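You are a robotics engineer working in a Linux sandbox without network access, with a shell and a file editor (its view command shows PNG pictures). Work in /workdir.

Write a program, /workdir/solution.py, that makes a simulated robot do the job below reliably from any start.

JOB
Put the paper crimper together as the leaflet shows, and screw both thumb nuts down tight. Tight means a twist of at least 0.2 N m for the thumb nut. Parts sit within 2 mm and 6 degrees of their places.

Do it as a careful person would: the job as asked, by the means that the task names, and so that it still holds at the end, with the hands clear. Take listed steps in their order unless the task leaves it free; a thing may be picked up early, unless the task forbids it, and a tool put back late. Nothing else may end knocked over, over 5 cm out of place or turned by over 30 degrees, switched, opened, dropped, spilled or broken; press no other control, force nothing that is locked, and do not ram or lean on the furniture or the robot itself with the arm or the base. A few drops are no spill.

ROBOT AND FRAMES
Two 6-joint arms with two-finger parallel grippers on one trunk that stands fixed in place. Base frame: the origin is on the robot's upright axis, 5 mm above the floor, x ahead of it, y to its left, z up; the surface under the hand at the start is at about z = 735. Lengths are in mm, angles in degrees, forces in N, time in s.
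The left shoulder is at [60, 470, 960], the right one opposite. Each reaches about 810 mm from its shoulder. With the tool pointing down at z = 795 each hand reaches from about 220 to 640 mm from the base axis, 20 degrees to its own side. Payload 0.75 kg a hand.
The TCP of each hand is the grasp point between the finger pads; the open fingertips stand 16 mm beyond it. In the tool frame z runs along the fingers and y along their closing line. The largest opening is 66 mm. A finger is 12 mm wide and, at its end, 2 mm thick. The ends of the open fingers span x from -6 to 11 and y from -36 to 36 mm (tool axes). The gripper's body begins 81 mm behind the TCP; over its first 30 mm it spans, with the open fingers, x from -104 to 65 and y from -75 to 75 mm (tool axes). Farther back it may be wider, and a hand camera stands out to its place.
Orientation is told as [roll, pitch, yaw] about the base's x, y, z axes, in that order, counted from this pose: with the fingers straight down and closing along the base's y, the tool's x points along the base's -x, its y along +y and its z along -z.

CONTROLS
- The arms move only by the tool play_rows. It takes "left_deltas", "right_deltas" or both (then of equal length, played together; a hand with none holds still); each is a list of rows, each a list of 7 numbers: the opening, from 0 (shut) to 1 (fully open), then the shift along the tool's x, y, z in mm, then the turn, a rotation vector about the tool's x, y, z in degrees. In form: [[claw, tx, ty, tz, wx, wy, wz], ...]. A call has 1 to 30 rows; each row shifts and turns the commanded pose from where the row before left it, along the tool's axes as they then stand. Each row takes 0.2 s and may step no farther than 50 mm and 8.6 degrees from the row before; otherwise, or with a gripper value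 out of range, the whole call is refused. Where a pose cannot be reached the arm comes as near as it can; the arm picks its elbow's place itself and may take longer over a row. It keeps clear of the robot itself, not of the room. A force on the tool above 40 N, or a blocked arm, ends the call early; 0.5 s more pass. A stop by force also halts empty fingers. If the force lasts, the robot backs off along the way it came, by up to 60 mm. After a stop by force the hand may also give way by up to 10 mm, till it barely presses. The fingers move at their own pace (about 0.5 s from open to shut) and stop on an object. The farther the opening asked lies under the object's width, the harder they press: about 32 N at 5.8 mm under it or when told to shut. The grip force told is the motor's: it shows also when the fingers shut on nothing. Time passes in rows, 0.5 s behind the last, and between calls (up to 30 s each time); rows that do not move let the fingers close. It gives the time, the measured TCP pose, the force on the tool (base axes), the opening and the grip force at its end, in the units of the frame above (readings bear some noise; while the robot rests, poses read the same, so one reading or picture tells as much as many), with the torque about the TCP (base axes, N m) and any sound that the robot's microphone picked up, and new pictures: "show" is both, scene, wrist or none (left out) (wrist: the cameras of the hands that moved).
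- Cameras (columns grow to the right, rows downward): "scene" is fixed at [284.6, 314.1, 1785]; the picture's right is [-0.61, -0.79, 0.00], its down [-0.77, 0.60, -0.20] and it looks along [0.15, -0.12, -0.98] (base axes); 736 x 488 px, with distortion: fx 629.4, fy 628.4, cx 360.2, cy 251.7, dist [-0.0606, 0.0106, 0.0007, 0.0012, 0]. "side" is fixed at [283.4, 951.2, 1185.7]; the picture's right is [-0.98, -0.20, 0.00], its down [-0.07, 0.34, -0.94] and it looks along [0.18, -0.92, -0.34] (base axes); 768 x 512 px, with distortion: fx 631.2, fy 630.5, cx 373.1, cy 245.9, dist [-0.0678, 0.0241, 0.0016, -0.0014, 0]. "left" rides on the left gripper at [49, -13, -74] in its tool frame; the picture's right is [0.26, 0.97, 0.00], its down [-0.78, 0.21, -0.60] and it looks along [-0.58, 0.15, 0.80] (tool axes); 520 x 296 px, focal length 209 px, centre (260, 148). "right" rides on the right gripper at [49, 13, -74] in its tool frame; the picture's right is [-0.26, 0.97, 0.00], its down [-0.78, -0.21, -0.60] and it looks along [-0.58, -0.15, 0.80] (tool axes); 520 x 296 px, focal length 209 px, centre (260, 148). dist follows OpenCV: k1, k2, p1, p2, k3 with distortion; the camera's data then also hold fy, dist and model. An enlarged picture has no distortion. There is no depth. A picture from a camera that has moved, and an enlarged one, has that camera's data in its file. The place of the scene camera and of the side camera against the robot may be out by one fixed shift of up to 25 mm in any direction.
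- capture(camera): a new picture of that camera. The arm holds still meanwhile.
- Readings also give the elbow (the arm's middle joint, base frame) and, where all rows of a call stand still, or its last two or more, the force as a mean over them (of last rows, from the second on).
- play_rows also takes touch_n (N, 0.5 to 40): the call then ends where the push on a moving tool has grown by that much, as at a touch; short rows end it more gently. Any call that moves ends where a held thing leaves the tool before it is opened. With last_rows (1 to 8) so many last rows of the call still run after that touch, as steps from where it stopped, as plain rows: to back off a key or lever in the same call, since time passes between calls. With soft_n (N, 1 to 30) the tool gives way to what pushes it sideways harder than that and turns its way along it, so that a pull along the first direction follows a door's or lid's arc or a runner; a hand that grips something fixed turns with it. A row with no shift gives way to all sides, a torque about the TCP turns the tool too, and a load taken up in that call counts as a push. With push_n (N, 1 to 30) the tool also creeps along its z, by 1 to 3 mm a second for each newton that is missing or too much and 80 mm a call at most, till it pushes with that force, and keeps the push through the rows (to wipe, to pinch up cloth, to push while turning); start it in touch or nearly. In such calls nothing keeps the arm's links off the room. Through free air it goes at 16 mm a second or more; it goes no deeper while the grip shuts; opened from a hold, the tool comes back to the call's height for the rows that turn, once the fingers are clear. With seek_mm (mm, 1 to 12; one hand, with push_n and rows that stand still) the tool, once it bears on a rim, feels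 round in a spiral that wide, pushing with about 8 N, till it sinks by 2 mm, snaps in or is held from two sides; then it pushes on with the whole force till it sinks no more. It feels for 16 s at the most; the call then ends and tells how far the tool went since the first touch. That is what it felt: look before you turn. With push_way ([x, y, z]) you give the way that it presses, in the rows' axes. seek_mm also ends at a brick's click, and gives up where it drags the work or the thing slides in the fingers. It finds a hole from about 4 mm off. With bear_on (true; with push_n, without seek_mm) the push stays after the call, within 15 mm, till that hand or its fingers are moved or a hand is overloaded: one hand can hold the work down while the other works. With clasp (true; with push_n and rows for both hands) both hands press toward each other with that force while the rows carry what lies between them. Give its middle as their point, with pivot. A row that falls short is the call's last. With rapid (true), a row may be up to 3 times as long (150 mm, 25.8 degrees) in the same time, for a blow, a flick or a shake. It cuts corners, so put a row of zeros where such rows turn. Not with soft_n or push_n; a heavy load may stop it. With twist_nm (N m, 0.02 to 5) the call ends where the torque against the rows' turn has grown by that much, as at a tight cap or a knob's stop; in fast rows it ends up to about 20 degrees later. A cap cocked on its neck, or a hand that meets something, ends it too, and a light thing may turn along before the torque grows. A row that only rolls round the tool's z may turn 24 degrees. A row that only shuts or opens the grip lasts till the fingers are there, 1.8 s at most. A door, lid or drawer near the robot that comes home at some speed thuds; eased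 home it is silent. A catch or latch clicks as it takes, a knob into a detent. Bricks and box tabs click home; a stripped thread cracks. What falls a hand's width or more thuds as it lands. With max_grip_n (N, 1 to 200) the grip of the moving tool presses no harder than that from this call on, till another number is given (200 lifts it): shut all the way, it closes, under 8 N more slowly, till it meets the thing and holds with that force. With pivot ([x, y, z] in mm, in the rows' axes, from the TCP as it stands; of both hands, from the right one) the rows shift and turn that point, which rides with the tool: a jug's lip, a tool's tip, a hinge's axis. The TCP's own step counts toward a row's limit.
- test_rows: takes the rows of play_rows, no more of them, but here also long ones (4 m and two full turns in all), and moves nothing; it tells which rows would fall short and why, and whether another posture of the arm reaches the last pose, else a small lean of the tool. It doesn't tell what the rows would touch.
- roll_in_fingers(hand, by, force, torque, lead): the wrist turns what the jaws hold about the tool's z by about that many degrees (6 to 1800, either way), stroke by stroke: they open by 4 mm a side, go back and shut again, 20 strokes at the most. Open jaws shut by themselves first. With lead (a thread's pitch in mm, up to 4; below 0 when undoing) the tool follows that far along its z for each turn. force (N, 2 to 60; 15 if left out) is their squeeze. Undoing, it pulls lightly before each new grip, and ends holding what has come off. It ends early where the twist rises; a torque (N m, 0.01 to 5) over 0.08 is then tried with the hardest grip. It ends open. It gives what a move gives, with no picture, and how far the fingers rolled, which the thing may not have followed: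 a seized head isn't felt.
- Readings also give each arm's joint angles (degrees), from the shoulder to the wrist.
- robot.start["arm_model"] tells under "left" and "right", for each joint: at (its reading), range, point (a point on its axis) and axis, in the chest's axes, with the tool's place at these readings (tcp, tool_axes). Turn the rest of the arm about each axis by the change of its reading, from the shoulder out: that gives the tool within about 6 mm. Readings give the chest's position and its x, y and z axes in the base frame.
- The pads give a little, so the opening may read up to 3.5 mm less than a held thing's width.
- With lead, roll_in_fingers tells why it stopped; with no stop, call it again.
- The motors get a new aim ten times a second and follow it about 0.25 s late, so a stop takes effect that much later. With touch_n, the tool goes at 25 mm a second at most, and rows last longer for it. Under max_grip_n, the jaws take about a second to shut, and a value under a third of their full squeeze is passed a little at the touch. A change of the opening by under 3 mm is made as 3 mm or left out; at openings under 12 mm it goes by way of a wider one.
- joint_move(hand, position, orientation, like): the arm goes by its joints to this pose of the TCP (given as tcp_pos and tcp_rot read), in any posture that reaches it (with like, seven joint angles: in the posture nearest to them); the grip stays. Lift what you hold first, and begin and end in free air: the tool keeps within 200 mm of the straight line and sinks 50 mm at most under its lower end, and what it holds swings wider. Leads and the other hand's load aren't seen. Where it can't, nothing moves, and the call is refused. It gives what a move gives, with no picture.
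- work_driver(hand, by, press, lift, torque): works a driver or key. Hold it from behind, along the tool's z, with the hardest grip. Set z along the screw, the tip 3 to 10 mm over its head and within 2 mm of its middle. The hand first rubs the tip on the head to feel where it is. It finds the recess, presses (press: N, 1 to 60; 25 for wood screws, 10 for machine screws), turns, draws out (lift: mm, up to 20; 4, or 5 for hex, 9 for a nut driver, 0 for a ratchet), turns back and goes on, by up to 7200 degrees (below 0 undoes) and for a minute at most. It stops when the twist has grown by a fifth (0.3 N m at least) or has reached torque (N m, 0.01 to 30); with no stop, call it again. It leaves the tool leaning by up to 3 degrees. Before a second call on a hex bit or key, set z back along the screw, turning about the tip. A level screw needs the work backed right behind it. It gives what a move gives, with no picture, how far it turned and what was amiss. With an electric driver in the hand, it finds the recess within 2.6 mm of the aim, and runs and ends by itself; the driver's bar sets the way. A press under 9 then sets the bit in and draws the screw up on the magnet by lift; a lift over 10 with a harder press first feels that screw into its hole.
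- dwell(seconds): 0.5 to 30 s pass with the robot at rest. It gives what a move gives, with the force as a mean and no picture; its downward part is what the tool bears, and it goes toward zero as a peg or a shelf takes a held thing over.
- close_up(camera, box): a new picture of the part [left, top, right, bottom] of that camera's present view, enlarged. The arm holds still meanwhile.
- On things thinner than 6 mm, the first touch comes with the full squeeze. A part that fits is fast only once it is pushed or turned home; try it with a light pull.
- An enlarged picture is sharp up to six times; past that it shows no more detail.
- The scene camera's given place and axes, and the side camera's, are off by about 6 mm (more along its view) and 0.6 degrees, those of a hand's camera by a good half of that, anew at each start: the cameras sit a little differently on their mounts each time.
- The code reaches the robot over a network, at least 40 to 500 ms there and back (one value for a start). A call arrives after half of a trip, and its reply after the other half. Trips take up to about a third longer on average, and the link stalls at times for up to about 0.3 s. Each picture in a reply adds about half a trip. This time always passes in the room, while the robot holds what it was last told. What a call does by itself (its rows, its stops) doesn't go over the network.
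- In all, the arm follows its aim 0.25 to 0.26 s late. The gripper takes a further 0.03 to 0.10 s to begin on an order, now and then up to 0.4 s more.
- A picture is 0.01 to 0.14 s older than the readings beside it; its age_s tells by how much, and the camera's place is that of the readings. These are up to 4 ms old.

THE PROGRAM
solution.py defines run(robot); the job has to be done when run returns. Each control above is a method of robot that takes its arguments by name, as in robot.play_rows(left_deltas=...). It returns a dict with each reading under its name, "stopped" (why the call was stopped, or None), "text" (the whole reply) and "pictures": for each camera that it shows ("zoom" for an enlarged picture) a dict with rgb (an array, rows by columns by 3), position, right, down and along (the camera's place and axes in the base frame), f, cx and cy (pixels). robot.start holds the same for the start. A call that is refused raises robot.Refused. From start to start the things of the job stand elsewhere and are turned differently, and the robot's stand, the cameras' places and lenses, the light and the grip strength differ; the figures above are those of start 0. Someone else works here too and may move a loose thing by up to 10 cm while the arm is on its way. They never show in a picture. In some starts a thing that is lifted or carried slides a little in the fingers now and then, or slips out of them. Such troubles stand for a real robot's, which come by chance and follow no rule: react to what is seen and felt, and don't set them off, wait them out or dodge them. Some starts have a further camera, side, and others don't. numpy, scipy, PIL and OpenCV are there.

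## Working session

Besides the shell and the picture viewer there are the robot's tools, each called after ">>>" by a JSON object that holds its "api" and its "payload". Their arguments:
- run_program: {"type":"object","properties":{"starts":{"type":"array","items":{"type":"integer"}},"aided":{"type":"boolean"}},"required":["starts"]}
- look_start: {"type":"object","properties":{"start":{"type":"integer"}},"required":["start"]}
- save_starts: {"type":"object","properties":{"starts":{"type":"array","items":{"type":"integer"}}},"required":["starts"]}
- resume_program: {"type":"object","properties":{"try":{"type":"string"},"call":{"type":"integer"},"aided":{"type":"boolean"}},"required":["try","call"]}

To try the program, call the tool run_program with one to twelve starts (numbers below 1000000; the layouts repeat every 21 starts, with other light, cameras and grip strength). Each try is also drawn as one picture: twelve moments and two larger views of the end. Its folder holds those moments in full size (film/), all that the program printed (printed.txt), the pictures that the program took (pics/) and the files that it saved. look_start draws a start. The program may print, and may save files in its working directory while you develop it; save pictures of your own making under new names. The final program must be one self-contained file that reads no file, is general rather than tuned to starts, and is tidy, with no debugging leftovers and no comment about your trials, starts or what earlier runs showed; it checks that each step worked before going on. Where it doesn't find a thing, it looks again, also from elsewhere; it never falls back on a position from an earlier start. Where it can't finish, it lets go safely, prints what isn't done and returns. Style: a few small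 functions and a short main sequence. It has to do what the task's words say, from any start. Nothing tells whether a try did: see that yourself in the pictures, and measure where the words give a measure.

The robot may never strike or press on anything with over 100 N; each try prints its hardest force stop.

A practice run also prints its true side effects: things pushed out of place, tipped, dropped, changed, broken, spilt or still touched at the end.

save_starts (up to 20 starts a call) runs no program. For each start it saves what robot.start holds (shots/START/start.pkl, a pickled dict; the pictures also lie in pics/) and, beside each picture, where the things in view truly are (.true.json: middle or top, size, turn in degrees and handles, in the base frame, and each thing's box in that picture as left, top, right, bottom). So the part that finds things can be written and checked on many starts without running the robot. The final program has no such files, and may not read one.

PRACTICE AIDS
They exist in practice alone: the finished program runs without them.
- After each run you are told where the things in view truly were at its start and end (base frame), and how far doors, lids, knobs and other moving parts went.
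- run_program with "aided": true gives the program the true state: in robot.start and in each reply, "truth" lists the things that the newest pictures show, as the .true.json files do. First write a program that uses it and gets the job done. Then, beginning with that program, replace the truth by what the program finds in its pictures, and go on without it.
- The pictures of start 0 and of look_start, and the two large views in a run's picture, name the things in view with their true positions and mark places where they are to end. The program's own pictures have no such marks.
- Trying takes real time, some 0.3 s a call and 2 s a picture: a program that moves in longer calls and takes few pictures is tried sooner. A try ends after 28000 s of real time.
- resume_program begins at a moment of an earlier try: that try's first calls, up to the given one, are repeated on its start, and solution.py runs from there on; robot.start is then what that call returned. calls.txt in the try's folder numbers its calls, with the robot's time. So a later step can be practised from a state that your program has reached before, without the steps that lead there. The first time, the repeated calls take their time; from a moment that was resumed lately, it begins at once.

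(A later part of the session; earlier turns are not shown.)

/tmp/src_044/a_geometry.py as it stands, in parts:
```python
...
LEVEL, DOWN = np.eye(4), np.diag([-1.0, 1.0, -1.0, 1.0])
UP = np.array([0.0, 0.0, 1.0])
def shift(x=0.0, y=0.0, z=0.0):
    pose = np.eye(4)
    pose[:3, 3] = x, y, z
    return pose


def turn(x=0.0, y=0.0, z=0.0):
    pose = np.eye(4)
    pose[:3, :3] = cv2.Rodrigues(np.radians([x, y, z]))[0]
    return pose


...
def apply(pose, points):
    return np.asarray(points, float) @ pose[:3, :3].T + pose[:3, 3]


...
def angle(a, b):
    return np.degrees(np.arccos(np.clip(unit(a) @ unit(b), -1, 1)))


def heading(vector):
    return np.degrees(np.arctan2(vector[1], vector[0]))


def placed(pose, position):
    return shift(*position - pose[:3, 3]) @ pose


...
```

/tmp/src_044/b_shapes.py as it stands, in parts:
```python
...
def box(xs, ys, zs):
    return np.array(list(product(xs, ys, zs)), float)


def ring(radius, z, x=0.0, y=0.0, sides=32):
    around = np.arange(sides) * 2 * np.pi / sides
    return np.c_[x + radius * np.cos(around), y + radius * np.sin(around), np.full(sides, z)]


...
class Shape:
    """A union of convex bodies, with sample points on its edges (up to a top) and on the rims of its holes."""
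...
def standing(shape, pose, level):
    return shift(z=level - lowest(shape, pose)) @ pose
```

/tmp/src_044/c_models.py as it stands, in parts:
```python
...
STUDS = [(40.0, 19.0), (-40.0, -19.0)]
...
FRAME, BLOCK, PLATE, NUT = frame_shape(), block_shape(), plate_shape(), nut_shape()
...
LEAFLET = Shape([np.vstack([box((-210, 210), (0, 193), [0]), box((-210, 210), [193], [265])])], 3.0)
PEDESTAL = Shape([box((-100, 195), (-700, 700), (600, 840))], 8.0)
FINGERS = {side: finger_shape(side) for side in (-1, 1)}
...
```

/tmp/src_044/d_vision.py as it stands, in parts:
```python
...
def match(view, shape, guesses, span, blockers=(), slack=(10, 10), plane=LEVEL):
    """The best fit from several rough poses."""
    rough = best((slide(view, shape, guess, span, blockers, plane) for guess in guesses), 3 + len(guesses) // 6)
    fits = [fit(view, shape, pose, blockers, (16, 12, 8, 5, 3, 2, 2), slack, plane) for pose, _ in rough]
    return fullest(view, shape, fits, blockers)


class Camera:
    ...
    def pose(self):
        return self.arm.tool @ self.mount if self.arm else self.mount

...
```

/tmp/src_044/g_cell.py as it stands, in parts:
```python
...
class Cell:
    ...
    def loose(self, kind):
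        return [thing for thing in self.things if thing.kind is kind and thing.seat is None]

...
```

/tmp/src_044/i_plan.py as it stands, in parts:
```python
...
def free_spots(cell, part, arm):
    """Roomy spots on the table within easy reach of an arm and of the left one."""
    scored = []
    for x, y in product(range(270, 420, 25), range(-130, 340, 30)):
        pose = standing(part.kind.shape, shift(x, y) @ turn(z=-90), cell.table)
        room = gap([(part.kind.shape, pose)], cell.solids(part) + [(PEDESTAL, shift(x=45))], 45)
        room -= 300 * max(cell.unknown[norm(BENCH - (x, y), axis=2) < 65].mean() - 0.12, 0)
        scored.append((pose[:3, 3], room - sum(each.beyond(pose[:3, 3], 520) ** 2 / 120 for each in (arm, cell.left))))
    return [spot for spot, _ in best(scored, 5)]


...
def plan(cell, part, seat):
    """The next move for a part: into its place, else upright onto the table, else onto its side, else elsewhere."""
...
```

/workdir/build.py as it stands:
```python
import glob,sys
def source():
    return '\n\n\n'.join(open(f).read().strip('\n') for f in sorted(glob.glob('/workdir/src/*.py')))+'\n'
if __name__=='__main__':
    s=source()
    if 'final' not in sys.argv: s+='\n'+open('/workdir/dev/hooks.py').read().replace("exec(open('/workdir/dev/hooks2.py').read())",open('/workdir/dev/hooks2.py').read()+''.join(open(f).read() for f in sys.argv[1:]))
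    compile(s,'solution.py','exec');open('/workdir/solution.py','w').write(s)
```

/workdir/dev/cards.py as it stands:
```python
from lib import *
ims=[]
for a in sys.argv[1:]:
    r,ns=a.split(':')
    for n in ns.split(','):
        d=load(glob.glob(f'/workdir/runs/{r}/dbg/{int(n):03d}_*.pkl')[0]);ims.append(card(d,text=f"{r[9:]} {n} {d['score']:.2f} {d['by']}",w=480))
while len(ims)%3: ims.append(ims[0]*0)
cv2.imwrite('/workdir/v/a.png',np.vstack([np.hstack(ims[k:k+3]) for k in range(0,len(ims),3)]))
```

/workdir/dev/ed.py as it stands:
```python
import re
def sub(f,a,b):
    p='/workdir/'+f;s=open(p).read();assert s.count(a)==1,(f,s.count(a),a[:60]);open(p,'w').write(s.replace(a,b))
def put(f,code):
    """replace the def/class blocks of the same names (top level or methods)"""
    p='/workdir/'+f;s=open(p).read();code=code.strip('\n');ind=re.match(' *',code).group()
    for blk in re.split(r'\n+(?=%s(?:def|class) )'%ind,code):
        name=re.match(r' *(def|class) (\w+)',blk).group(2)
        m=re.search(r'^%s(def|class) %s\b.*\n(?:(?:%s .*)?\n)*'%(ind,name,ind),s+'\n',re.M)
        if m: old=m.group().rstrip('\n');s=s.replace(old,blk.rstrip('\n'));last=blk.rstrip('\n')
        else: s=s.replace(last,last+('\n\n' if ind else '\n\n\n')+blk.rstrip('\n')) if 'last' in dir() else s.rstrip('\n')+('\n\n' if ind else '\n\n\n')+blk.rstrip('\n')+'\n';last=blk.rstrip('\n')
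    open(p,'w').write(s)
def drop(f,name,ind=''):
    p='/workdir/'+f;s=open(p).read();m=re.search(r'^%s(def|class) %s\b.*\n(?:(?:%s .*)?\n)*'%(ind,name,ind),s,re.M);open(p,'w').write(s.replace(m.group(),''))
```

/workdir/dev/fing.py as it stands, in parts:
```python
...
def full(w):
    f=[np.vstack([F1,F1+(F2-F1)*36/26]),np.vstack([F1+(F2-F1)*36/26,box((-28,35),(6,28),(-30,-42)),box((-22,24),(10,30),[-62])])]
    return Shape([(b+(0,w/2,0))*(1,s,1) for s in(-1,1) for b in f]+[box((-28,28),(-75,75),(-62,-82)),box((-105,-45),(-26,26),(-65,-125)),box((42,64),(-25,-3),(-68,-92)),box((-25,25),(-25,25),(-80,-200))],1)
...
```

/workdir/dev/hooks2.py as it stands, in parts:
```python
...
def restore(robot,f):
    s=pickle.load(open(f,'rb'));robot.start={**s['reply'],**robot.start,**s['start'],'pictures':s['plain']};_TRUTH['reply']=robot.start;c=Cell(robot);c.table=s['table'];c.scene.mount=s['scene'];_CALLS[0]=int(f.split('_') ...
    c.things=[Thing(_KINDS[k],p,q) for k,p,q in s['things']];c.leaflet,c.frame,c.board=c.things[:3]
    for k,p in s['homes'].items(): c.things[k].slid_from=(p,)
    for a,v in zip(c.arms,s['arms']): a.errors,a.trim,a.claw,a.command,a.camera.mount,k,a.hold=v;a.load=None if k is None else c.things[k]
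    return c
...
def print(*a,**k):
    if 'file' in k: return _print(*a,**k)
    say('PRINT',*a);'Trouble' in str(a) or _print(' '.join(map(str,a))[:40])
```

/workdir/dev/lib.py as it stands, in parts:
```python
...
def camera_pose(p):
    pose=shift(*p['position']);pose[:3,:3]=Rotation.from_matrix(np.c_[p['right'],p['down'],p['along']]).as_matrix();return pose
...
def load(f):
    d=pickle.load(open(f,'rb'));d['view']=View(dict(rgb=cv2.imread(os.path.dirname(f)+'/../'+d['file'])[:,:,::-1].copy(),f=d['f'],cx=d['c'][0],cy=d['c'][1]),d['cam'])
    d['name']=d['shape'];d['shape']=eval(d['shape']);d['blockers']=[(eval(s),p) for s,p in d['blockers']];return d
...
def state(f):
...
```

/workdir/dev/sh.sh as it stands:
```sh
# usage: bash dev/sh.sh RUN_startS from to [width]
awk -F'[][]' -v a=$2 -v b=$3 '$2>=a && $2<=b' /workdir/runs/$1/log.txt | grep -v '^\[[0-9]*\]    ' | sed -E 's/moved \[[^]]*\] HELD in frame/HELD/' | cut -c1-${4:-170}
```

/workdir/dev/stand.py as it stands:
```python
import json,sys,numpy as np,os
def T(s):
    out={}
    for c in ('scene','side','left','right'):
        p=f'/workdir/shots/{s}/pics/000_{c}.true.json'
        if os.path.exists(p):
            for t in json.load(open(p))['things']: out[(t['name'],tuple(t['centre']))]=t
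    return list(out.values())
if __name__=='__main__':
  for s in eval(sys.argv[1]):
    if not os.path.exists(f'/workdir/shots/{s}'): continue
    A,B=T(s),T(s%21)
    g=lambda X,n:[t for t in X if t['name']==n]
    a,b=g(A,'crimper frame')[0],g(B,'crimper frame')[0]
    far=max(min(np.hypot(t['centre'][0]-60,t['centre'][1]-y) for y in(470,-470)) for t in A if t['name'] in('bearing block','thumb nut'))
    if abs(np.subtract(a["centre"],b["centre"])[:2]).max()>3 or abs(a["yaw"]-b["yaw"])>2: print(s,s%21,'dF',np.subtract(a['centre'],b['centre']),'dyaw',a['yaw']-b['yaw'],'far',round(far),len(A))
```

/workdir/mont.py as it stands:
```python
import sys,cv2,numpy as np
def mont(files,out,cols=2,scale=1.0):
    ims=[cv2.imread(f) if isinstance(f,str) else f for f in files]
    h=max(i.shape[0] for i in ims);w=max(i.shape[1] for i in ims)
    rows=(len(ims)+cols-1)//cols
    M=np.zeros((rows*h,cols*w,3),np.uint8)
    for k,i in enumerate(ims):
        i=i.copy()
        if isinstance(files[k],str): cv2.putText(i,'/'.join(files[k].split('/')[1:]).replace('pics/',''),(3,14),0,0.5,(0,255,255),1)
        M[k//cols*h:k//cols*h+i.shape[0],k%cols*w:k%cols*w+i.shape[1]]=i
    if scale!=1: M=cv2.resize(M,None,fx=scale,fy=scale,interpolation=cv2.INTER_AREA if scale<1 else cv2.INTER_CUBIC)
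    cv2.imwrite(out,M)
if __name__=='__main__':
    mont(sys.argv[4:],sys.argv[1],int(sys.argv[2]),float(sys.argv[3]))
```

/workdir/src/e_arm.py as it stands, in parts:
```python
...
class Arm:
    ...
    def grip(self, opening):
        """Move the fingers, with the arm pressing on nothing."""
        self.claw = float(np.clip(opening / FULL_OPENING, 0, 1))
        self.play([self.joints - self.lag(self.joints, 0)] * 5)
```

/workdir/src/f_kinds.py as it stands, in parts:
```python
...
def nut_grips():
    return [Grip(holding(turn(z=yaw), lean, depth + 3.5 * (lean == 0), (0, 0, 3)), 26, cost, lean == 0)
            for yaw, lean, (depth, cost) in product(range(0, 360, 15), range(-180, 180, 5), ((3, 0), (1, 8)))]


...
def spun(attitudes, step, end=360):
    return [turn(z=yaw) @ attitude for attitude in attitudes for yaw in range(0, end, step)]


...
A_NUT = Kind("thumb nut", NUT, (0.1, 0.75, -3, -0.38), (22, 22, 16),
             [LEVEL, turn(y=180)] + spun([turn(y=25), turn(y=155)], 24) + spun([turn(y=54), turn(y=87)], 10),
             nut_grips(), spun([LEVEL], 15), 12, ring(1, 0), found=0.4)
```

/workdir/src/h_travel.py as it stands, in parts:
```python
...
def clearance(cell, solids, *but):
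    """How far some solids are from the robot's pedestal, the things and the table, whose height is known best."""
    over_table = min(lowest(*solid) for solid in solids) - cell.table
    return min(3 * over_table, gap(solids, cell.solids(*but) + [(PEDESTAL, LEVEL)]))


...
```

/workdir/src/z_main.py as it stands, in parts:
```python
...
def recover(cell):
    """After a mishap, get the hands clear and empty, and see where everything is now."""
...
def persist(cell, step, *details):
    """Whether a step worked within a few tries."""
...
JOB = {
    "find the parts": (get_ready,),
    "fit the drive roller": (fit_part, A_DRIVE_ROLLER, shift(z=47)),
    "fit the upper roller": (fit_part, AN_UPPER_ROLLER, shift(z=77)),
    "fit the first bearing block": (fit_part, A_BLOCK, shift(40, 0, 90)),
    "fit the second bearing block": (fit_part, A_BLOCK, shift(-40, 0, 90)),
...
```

View /workdir/runs/045_start316/film.png

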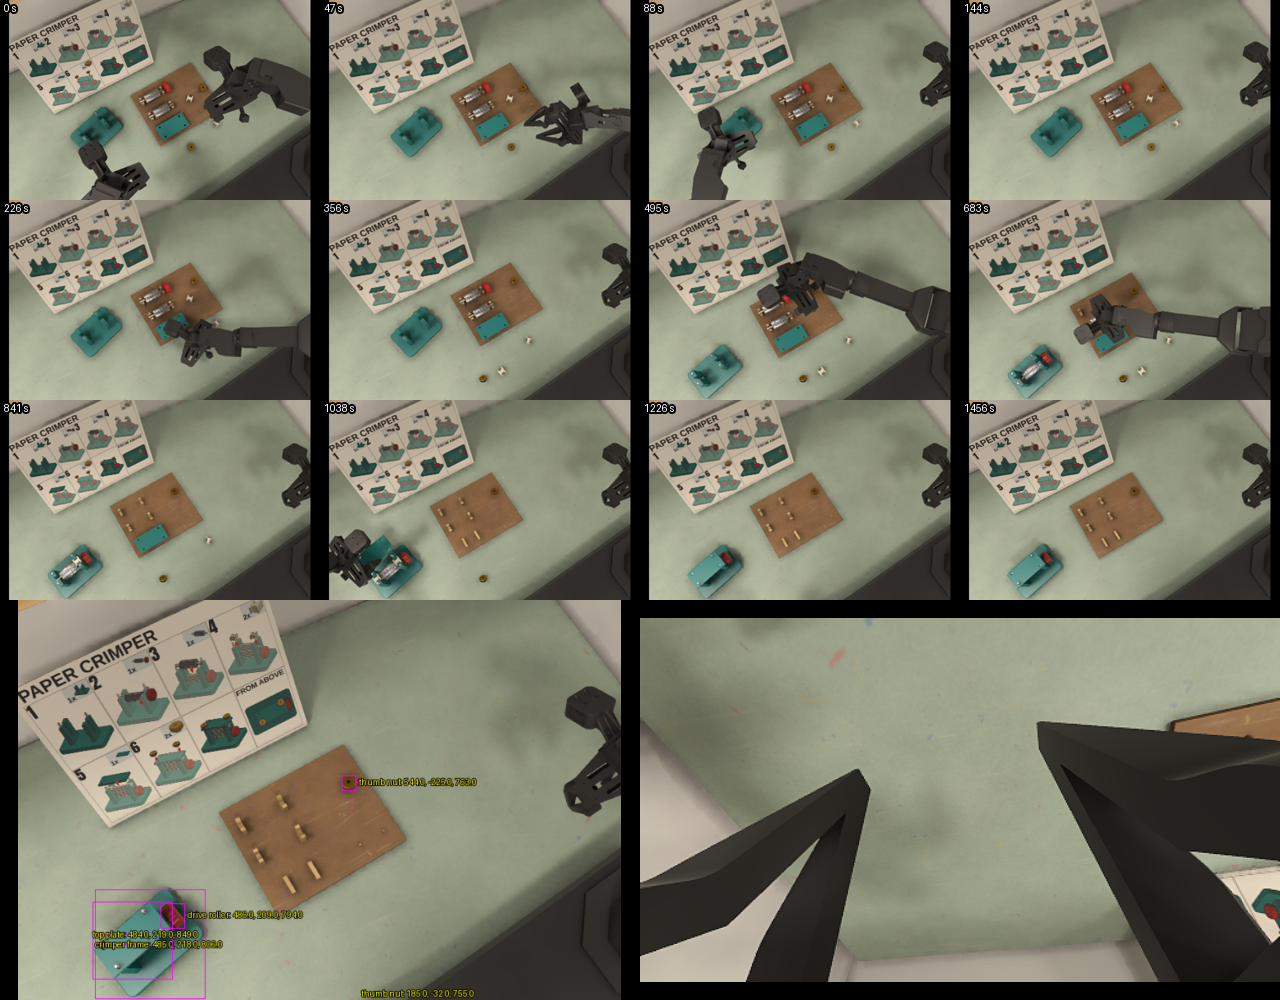

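```bash
cd /workdir && bash dev/sh.sh 045_start316 650 676 | cut -c1-140; ls runs/045_start316/pics | wc -l; cd dev; cat > q.py <<'E'
from lib import *
ims=[]
for n in (0,2,5,7,9,11,13):
    s=pickle.load(open(f'/workdir/shots/{n}/start.pkl','rb'))
    if 'side' not in s['pictures']: continue
    p=s['pictures']['side'];im=p['rgb'][:,:,::-1].copy();P=camera_pose(p);K=np.array([[p['f'],0,p['cx']],[0,p['fy'],p['cy']],[0,0,1]])
    for x,z,c in ((195,840,(0,0,255)),(195,735,(255,0,0))):
        pts=np.c_[np.full(60,x),np.linspace(-700,700,60),np.full(60,z)];L=apply(inv(P),pts);L=L[L[:,2]>100]
        for u,v in cv2.projectPoints(L,np.zeros(3),np.zeros(3),K,np.array(p['dist']))[0][:,0]: 
            if abs(u)+abs(v)<5000: cv2.circle(im,(int(u),int(v)),1,c,-1)
    ims.append(cv2.resize(im,(768,512)));print(n,p['position'])
cv2.imwrite('/workdir/v/a.png',np.vstack([np.hstack(ims[:2]),np.hstack((ims*2)[2:4])]))
E
python q.py
```

```text
[650] play_rows STOP stopped in row 7 (right hand): the held thing left the tool; the commanded pose is now the measured one | right joints 
[650] PRINT Trouble: the right arm stopped: stopped in row 7 (right hand): the held thing left the tool; the commanded pose is now the measu
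[650] RECOVER  t 1110.6
[660] search scene 3.3s
[663]   examine frame d312 0.68 moved [ 1.8 -3.6 -0.  -0.3 -0.1  0.3] 
[664]   sight FAILED thumb nut dbg 313 0.17
[667] search left 0.1s
[672] search right 0.9s
[676]   examine nut d316 0.77 moved [ 0.  -0.5  0.1  0.6 -0.6  0.2] 
[676] PRINT Trouble: no hand can take the thumb nut
[676] RECOVER  t 1146.0
710
0 [ 283.4  951.2 1185.7]
2 [ 225.7  842.1 1175.8]
5 [  54.9  842.2 1188.8]
7 [ 483.5  890.6 1077.9]
9 [  73.9  810.4 1194.5]
11 [ 137.8  756.7 1047.2]
13 [ 220.7  855.3 1138. ]
```

View /workdir/v/a.png

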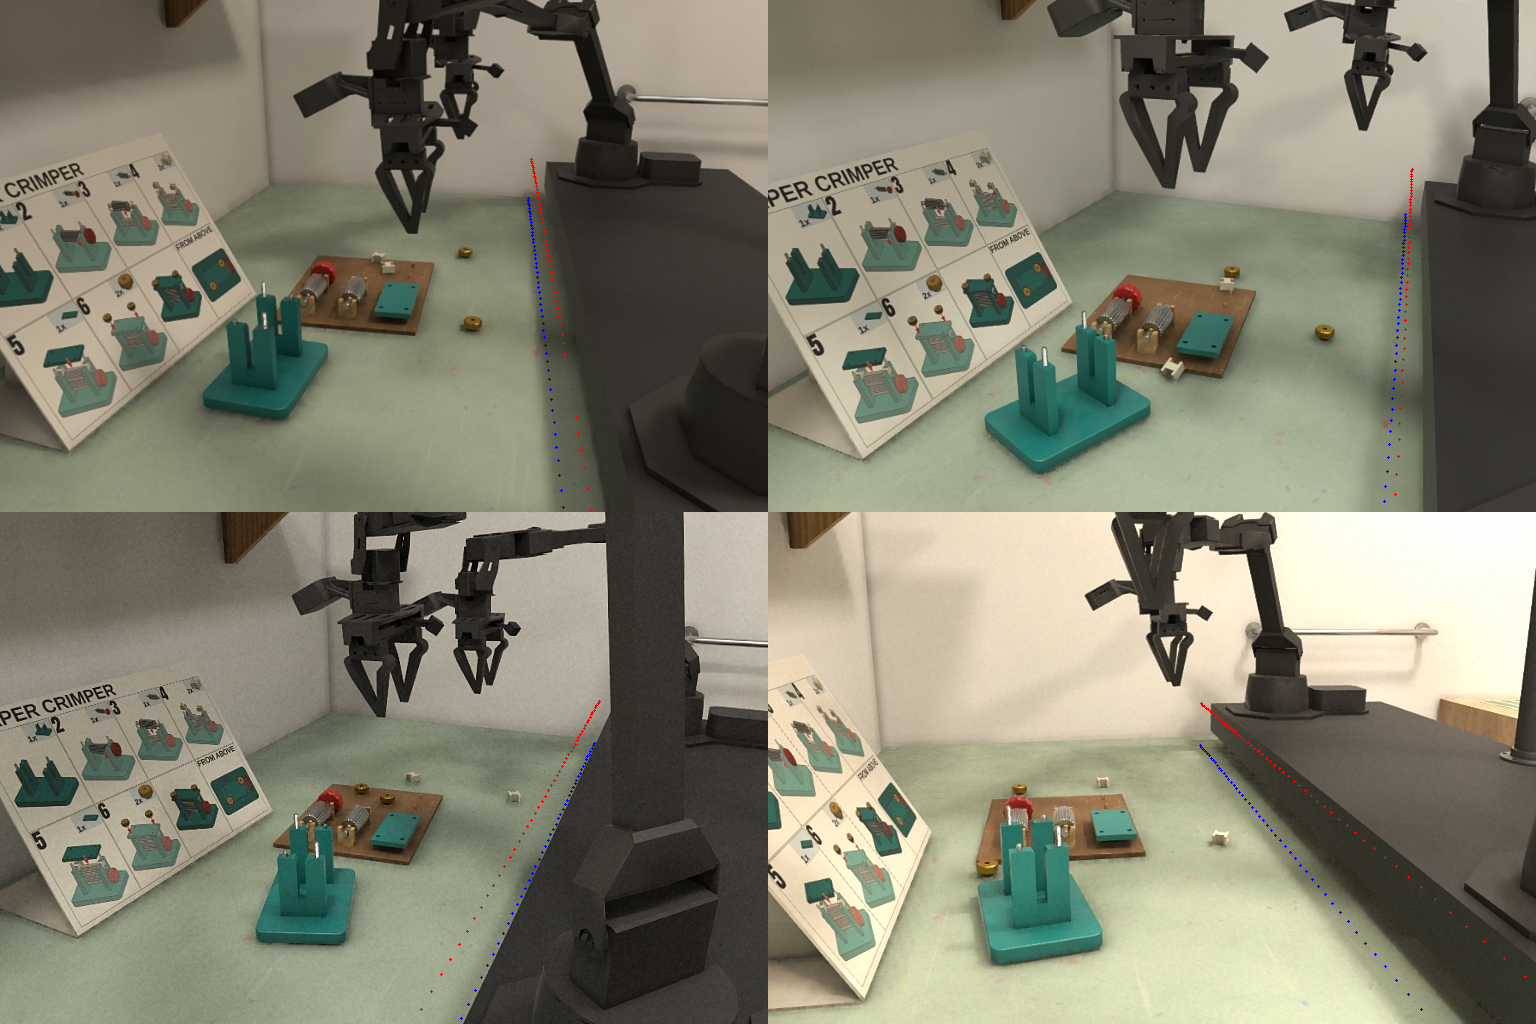

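```bash
cd /workdir/dev; cat > q.py <<'E'
from lib import *
R=[]
for n in sorted(map(int,os.listdir('../shots'))):
  s=pickle.load(open(f'/workdir/shots/{n}/start.pkl','rb'))
  for cam in ('side','scene'):
    if cam not in s['pictures']: continue
    p=s['pictures'][cam];g=cv2.GaussianBlur(np.log(p['rgb'][:,:,1].astype(np.float32)+8),(0,0),1);P=camera_pose(p);K=np.array([[p['f'],0,p['cx']],[0,p['fy'],p['cy']],[0,0,1]])
    xs=np.arange(100,230,1.);Y=np.linspace(-300,330,40);pts=np.array([(x,y,800) for x in xs for y in Y]);L=apply(inv(P),pts)
    uv=cv2.projectPoints(L,np.zeros(3),np.zeros(3),K,np.array(p['dist']))[0].reshape(len(xs),len(Y),2).astype(np.float32)
    v=cv2.remap(g,uv,None,1,borderValue=np.nan);d=v[4:]-v[:-4];ok=np.isfinite(d).all(0)
    if ok.sum()<10: continue
    m=np.median(d[:,ok],1);k=m.argmax()
    if m[k]>.15: R.append((xs[k+2],(P[0,3]-xs[k+2])/(P[2,3]-800)))
R=np.array(R)
for sel in (R[:,1]<0,(R[:,1]>0)&(R[:,1]<.6)):
    a=np.polyfit(R[sel,1],R[sel,0],1);print(sel.sum(),'x',a[1],'z',800-a[0],'sd',np.std(np.polyval(a,R[sel,1])-R[sel,0]))
E
python q.py; cat mc.py; python cards.py 045_start316:316,315,314
```

```text
112 x 179.8457268999094 z 834.0062956458319 sd 10.881670979076516
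125 x 176.0914610292044 z 772.6675596547052 sd 11.20799978053884
from lib import *
from multiprocessing import Pool
cv2.setNumThreads(1)
D=sorted(glob.glob('/workdir/runs/03[24]_start*'))
def job(seed):
    r=np.random.default_rng(seed);d=D[seed%len(D)];kind=[A_BLOCK,A_NUT][r.integers(2)]
    st=sorted(int(f.split('_')[-1][:-4]) for f in glob.glob(d+'/state_*'))[3 if kind is A_BLOCK else 6];c=state(f'{d[14:]}/state_{st}')
    L=[p for p in c.loose(kind) if p.pose is not None];part=L[r.integers(len(L))];home=part.pose[:3,3];k=r.integers(4)
    att=([LEVEL,turn(x=180),turn(x=90),turn(y=90)] if kind is A_BLOCK else [LEVEL,turn(y=180),turn(y=90),turn(y=50)])[k]
    for _ in range(99):
        p=c.landed(part,standing(kind.shape,shift(*home)@turn(z=r.uniform(0,360))@shift(x=r.uniform(10,70 if k else 100))@turn(z=r.uniform(0,360))@att,c.table),UP,130)
        if lowest(kind.shape,p)<c.table+9.5 and p[0,3]>225: break
    part.pose=p;seat=shift(40,0,90) if kind is A_BLOCK else shift(*STUDS[0],114);t=time.time();out=[]
    info=f"{seed} {d[-3:]} {kind.name[-5:]} att{k} {p[:2,3].round()} h{lowest(kind.shape,p)-c.table:.0f} reach {min(a.beyond(p[:3,3],0) for a in c.arms):.0f} near {[(x.kind.name[-6:],round(g)) for x in c.things if x is not part and x.seat is None and x.pose is not None and (g:=gap([(kind.shape,shift(z=9*(x is c.board))@p)],[(x.kind.shape,x.pose)],40))<(8 if x is c.board else 40)]}"
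    try:
        for _ in range(7):
            m=plan(c,part,seat);out.append(round(m.cost))
            if m.final: break
            up=m.target[2,:3];best_up=max([up]*(len(out)>9)+[np.array(u,float) for u in ([(0,0,1),(0,0,-1)]+list(kind.sides)+[(1,0,0),(-1,0,0)])],key=lambda u:u@up)
            if angle(up,best_up)>12: best_up=up
            part.pose=standing(kind.shape,m.target@turn(*unit(np.cross(best_up,up)+1e-9)*angle(best_up,up)),c.table)
        else: out.append('LOOP')
    except Trouble: out.append('FAIL')
    return info,out,round(time.time()-t)
if __name__=='__main__':
    R=Pool(2).map(job,eval(sys.argv[1]),1)
    for r in R:
        if isinstance(r[1][-1],str): print(*r)
    print(len(R),'moves',np.bincount([len(r[1]) for r in R]),'time max',max(r[2] for r in R))
```

```bash
cd /workdir/dev; cat > e.py <<'E'
from ed import *
sub('src/c_models.py','PEDESTAL = Shape([box((-100, 195), (-700, 700), (600, 840))], 8.0)','TRUNK = Shape([box((-100, 184), (-700, 700), (769, 838))], 8.0)      # the beam that bears the arms')
sub('src/h_travel.py',"from the robot's pedestal, the things","from the robot's trunk, the things")
sub('src/h_travel.py',"[(PEDESTAL, LEVEL)]","[(TRUNK, LEVEL)]")
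sub('src/i_plan.py',"[(PEDESTAL, shift(x=45))]","[(TRUNK, shift(56, 0, -55))]")
sub('src/i_plan.py',"[(PEDESTAL, LEVEL)]","[(TRUNK, shift(11, 0, -55))]")
sub('src/f_kinds.py',"spun([turn(y=54), turn(y=87)], 10)","spun([turn(y=54), turn(y=83)], 10)")
E
python e.py; cat > q.py <<'E'
from lib import *
for n in ['045_start317:%d'%n for n in (114,151,252,253,254,255,257,315,317)]+['032_start111:186','044_start300:182','045_start312:358']:
    r,n=n.split(':');d=load(f'/workdir/runs/{r}/dbg/{n}_NUT.pkl');v=d['view'];sl,pl=d['slack'];t=time.time()
    p,s=match(v,NUT,[placed(r,d['guesses'][0][:3,3]) for r in A_NUT.rests],d['span'],d['blockers'],sl,pl);print(n,round(s,2),round(heading(p[:,2])),round(angle(p[:3,2],UP)),end=' | ')
c=state('045_start316/state_634');part=c.loose(A_NUT)[0];d=load('/workdir/runs/045_start316/dbg/316_NUT.pkl');print('\n',d['pose'][:3,3],angle(d['pose'][:3,2],UP),c.table)
for x,y in ((0,0),(10,0),(20,0),(-8,0),(-16,0),(0,-200),(0,250),(15,250)):
  o=[]
  for att in (d['pose'],LEVEL,turn(y=180),turn(x=54)):
    part.pose=standing(NUT,placed(att,d['pose'][:3,3]+(x,y,0)),c.table)
    try: m=plan(c,part,shift(*STUDS[0],114));o.append((m.arm.name,round(m.cost),(part.pose@inv(m.grip.hold))[:3,2].round(1).tolist()))
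    except Trouble: o.append(None)
  print(x,y,o)
E
python q.py
```

```text
114 0.76 38 78 | 151 0.76 38 78 | 252 0.65 39 78 | 253 0.67 39 77 | 254 0.68 39 77 | 255 0.53 39 79 | 257 0.63 39 78 | 315 0.67 39 78 | 317 0.62 39 78 | 186 0.7 60 90 | 182 0.58 62 88 | 358 0.73 84 90 | 
 [191.19 -30.05 754.49] 179.393858392828 746.3561141765061
0 0 [('right', 37, [-0.6, 0.0, -0.8]), ('right', 14, [-0.3, 0.0, -0.9]), ('right', 37, [-0.6, 0.0, -0.8]), ('right', 41, [-0.6, 0.0, -0.8])]
10 0 [('right', 33, [-0.6, 0.0, -0.8]), ('right', 4, [-0.3, 0.0, -0.9]), ('right', 33, [-0.6, 0.0, -0.8]), ('right', 5, [-0.3, 0.0, -0.9])]
20 0 [('right', 33, [-0.6, 0.0, -0.8]), ('right', 3, [-0.3, 0.0, -1.0]), ('right', 33, [-0.6, 0.0, -0.8]), ('left', 33, [-0.4, -0.0, -0.9])]
-8 0 [None, None, None, None]
-16 0 [None, None, None, None]
0 -200 [('right', 34, [-0.6, 0.0, -0.8]), ('right', 14, [-0.3, 0.0, -0.9]), ('right', 36, [-0.7, 0.0, -0.7]), ('right', 41, [-0.6, 0.0, -0.8])]
0 250 [('left', 34, [-0.6, 0.0, -0.8]), ('left', 14, [-0.3, 0.0, -0.9]), ('left', 36, [-0.7, 0.0, -0.7]), ('left', 41, [-0.6, 0.0, -0.8])]
15 250 [('left', 33, [-0.6, 0.0, -0.8]), ('left', 3, [-0.3, 0.0, -1.0]), ('left', 33, [-0.6, 0.0, -0.8]), ('left', 19, [-0.5, -0.2, -0.9])]
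```

```bash
cd /workdir/dev; cat > e.py <<'E'
from ed import *
sub('src/f_kinds.py',"""[LEVEL, turn(y=180)] + spun([turn(y=25), turn(y=155)], 24) + spun([turn(y=54), turn(y=83)], 10),
             nut_grips(), spun([LEVEL], 15), 12, ring(1, 0), found=0.4)""","""[LEVEL, turn(y=180)] + spun([turn(y=25), turn(y=155)], 24)
             + spun([turn(y=54), turn(y=78), turn(y=90)], 12),
             nut_grips(), spun([LEVEL], 15), 12, ring(1, 0), found=0.45)""")
E
python e.py; head -4 q.py > q2.py; python q2.py; python - <<'E'
import pickle,glob,numpy as np
L=[]
for f in sorted(glob.glob('/workdir/runs/0[23]*/dbg/*_NUT.pkl')):
    if int(f[14:17])<27: continue
    d=pickle.load(open(f,'rb'))
    if d.get('by','').startswith('recog') and d['score']<.57: L.append((round(float(d['score']),2),f[14:17]))
print(len(L),sorted(L)[-12:])
for f in glob.glob('/tmp/srch_*.pkl'):
    R=pickle.load(open(f,'rb'));print(f,len(R),sorted(round(float(s),2) for r in R.values() for n,p,s in r['log'] if n=='thumb nut' and s<.57)[-12:])
E
cd ..; cat > dev/x_res.py <<'E'
def _run(robot):
    import glob
    n=os.getcwd().split('start')[-1];run_,call,step=_RES[n]
    cell=restore(robot,f'/workdir/runs/{run_}_start{n}/state_{call}.pkl')
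    for a in cell.arms: a.command=a.joints;a.claw=1.0 if a.opening>60 else 0.0
    _PRE(cell);recover(cell)
    to_do=list(JOB)[step:]
    while to_do and persist(cell,*JOB[to_do[0]]): to_do.pop(0)
    recover(cell);print('left',to_do)
_PRE=lambda c:0
_RES={'316':('045',634,6),'317':('045',846,7)}
E
python build.py dev/x_res.py
```

```text
114 0.76 38 78 | 151 0.77 38 78 | 252 0.65 39 78 | 253 0.67 39 77 | 254 0.67 39 77 | 255 0.68 39 78 | 257 0.63 39 78 | 315 0.69 39 78 | 317 0.63 39 77 | 186 0.7 60 90 | 182 0.63 60 91 | 358 0.73 84 90 | 17 [(0.36, '029'), (0.36, '029'), (0.36, '029'), (0.38, '029'), (0.39, '029'), (0.42, '027'), (0.42, '027'), (0.44, '029'), (0.45, '027'), (0.46, '029'), (0.49, '027'), (0.49, '029')]
/tmp/srch_old.pkl 56 [0.47, 0.48, 0.48, 0.49, 0.53, 0.54, 0.55, 0.55, 0.55, 0.56, 0.56, 0.57]
/tmp/srch_new.pkl 40 [0.47, 0.48, 0.48, 0.48, 0.55, 0.55, 0.55, 0.55, 0.56, 0.56, 0.56, 0.57]
```

>>> {"api": "resume_program", "payload": {"try": "045_start316", "call": 650}}

```text
start 316: the program ran to its end; ended at 1111 s after 0 calls; force stops 0; side effects: none; picture: runs/048_start316/film.png
truly, at the start (base frame, mm): crimper frame middle [566.0, 90.0, 806.0], turned -77.0 degrees; drive roller middle [569.0, -154.0, 779.0], turned 86.0 degrees; upper roller middle [504.0, -142.0, 779.0], turned -93.0 degrees; bearing block middle [363.0, -290.0, 755.0], turned -177.0 degrees; bearing block middle [491.0, -258.0, 763.0], turned 39.0 degrees; top plate middle [436.0, -146.0, 771.0], turned -91.0 degrees; thumb nut middle [499.0, -324.0, 763.0], turned 5.0 degrees; thumb nut middle [341.0, -163.0, 755.0], turned 40.0 degrees; crimper parts board middle [508.0, -212.0, 766.0], turned -91.0 degrees
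truly, at the end (base frame, mm): crimper frame middle [485.0, 218.0, 806.0], turned -79.0 degrees; drive roller middle [486.0, 209.0, 794.0], turned -169.0 degrees; upper roller middle [485.0, 219.0, 823.0], turned -169.0 degrees; bearing block middle [478.0, 257.0, 836.0], turned -79.0 degrees; bearing block middle [492.0, 179.0, 836.0], turned -79.0 degrees; top plate middle [484.0, 219.0, 849.0], turned -79.0 degrees; thumb nut middle [544.0, -225.0, 763.0], turned 94.0 degrees; thumb nut middle [185.0, -32.0, 755.0], turned -173.0 degrees; crimper parts board middle [512.0, -127.0, 766.0], turned -91.0 degrees
CRASH KeyError('scene')
```

```bash
cd /workdir; sed -i 's/^def _run(robot):/def run(robot):/' dev/x_res.py; python build.py dev/x_res.py; cd dev; python - <<'E'
from lib import *
from stand import T
R=pickle.load(open('/tmp/srch_new.pkl','rb'))
for k,r in R.items():
    for n,p,s in r['log']:
        if n=='thumb nut':
            e=min(norm(p[:2,3]-q['centre'][:2]) for q in T(k) if q['name']=='thumb nut')
            if s<.58 or e>40: print(k,round(s,2),p[:3,3].round(),'off',round(e),end=' | ')
E
```

```text
1019 0.57 [ 542. -210.  753.] off 13 | 217 0.47 [611. 154. 745.] off 28 | 217 0.48 [579.  22. 775.] off 110 | 163 0.55 [649. -74. 745.] off 14 | 163 0.48 [303.  26. 745.] off 12 | 1030 0.56 [ 489. -339.  751.] off 18 | 1056 0.47 [ 606. -102.  745.] off 24 | 4 0.44 [ 377. -195.  746.] off 11 | 6 0.55 [629. -97. 745.] off 14 | 8 0.56 [ 569. -166.  751.] off 10 | 10 0.48 [ 446. -187.  745.] off 14 | 16 0.55 [ 433. -268.  750.] off 20 | 201 0.36 [ 486. -272.  745.] off 18 | 203 0.55 [ 636. -254.  747.] off 19 | 205 0.43 [ 481. -264.  750.] off 28 | 206 0.56 [ 487. -253.  743.] off 13 | 207 0.4 [ 425. -140.  746.] off 25 | 
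```

>>> {"api": "resume_program", "payload": {"try": "045_start316", "call": 650}}

```text
start 316: the program ran to its end; ended at 2184 s after 589 calls; force stops 0; side effects: none; picture: runs/049_start316/film.png
truly, at the start (base frame, mm): crimper frame middle [566.0, 90.0, 806.0], turned -77.0 degrees; drive roller middle [569.0, -154.0, 779.0], turned 86.0 degrees; upper roller middle [504.0, -142.0, 779.0], turned -93.0 degrees; bearing block middle [363.0, -290.0, 755.0], turned -177.0 degrees; bearing block middle [491.0, -258.0, 763.0], turned 39.0 degrees; top plate middle [436.0, -146.0, 771.0], turned -91.0 degrees; thumb nut middle [499.0, -324.0, 763.0], turned 5.0 degrees; thumb nut middle [341.0, -163.0, 755.0], turned 40.0 degrees; crimper parts board middle [508.0, -212.0, 766.0], turned -91.0 degrees
truly, at the end (base frame, mm): crimper frame middle [485.0, 218.0, 806.0], turned -79.0 degrees; drive roller middle [486.0, 209.0, 794.0], turned -169.0 degrees; upper roller middle [485.0, 219.0, 823.0], turned -169.0 degrees; bearing block middle [477.0, 257.0, 836.0], turned -79.0 degrees; top plate middle [484.0, 219.0, 849.0], turned -79.0 degrees; thumb nut middle [459.0, 254.0, 861.0], turned -171.0 degrees; thumb nut middle [511.0, 183.0, 861.0], turned -131.0 degrees; crimper parts board middle [509.0, -194.0, 766.0], turned -91.0 degrees
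A thumb nut is down, with 0.37 N m at th
A thumb nut is down, with 0.39 N m at th
left []
```

```bash
cd /workdir; python build.py dev/x_scr.py; cp -r src /tmp/src_050
```

```text
(no output)
```

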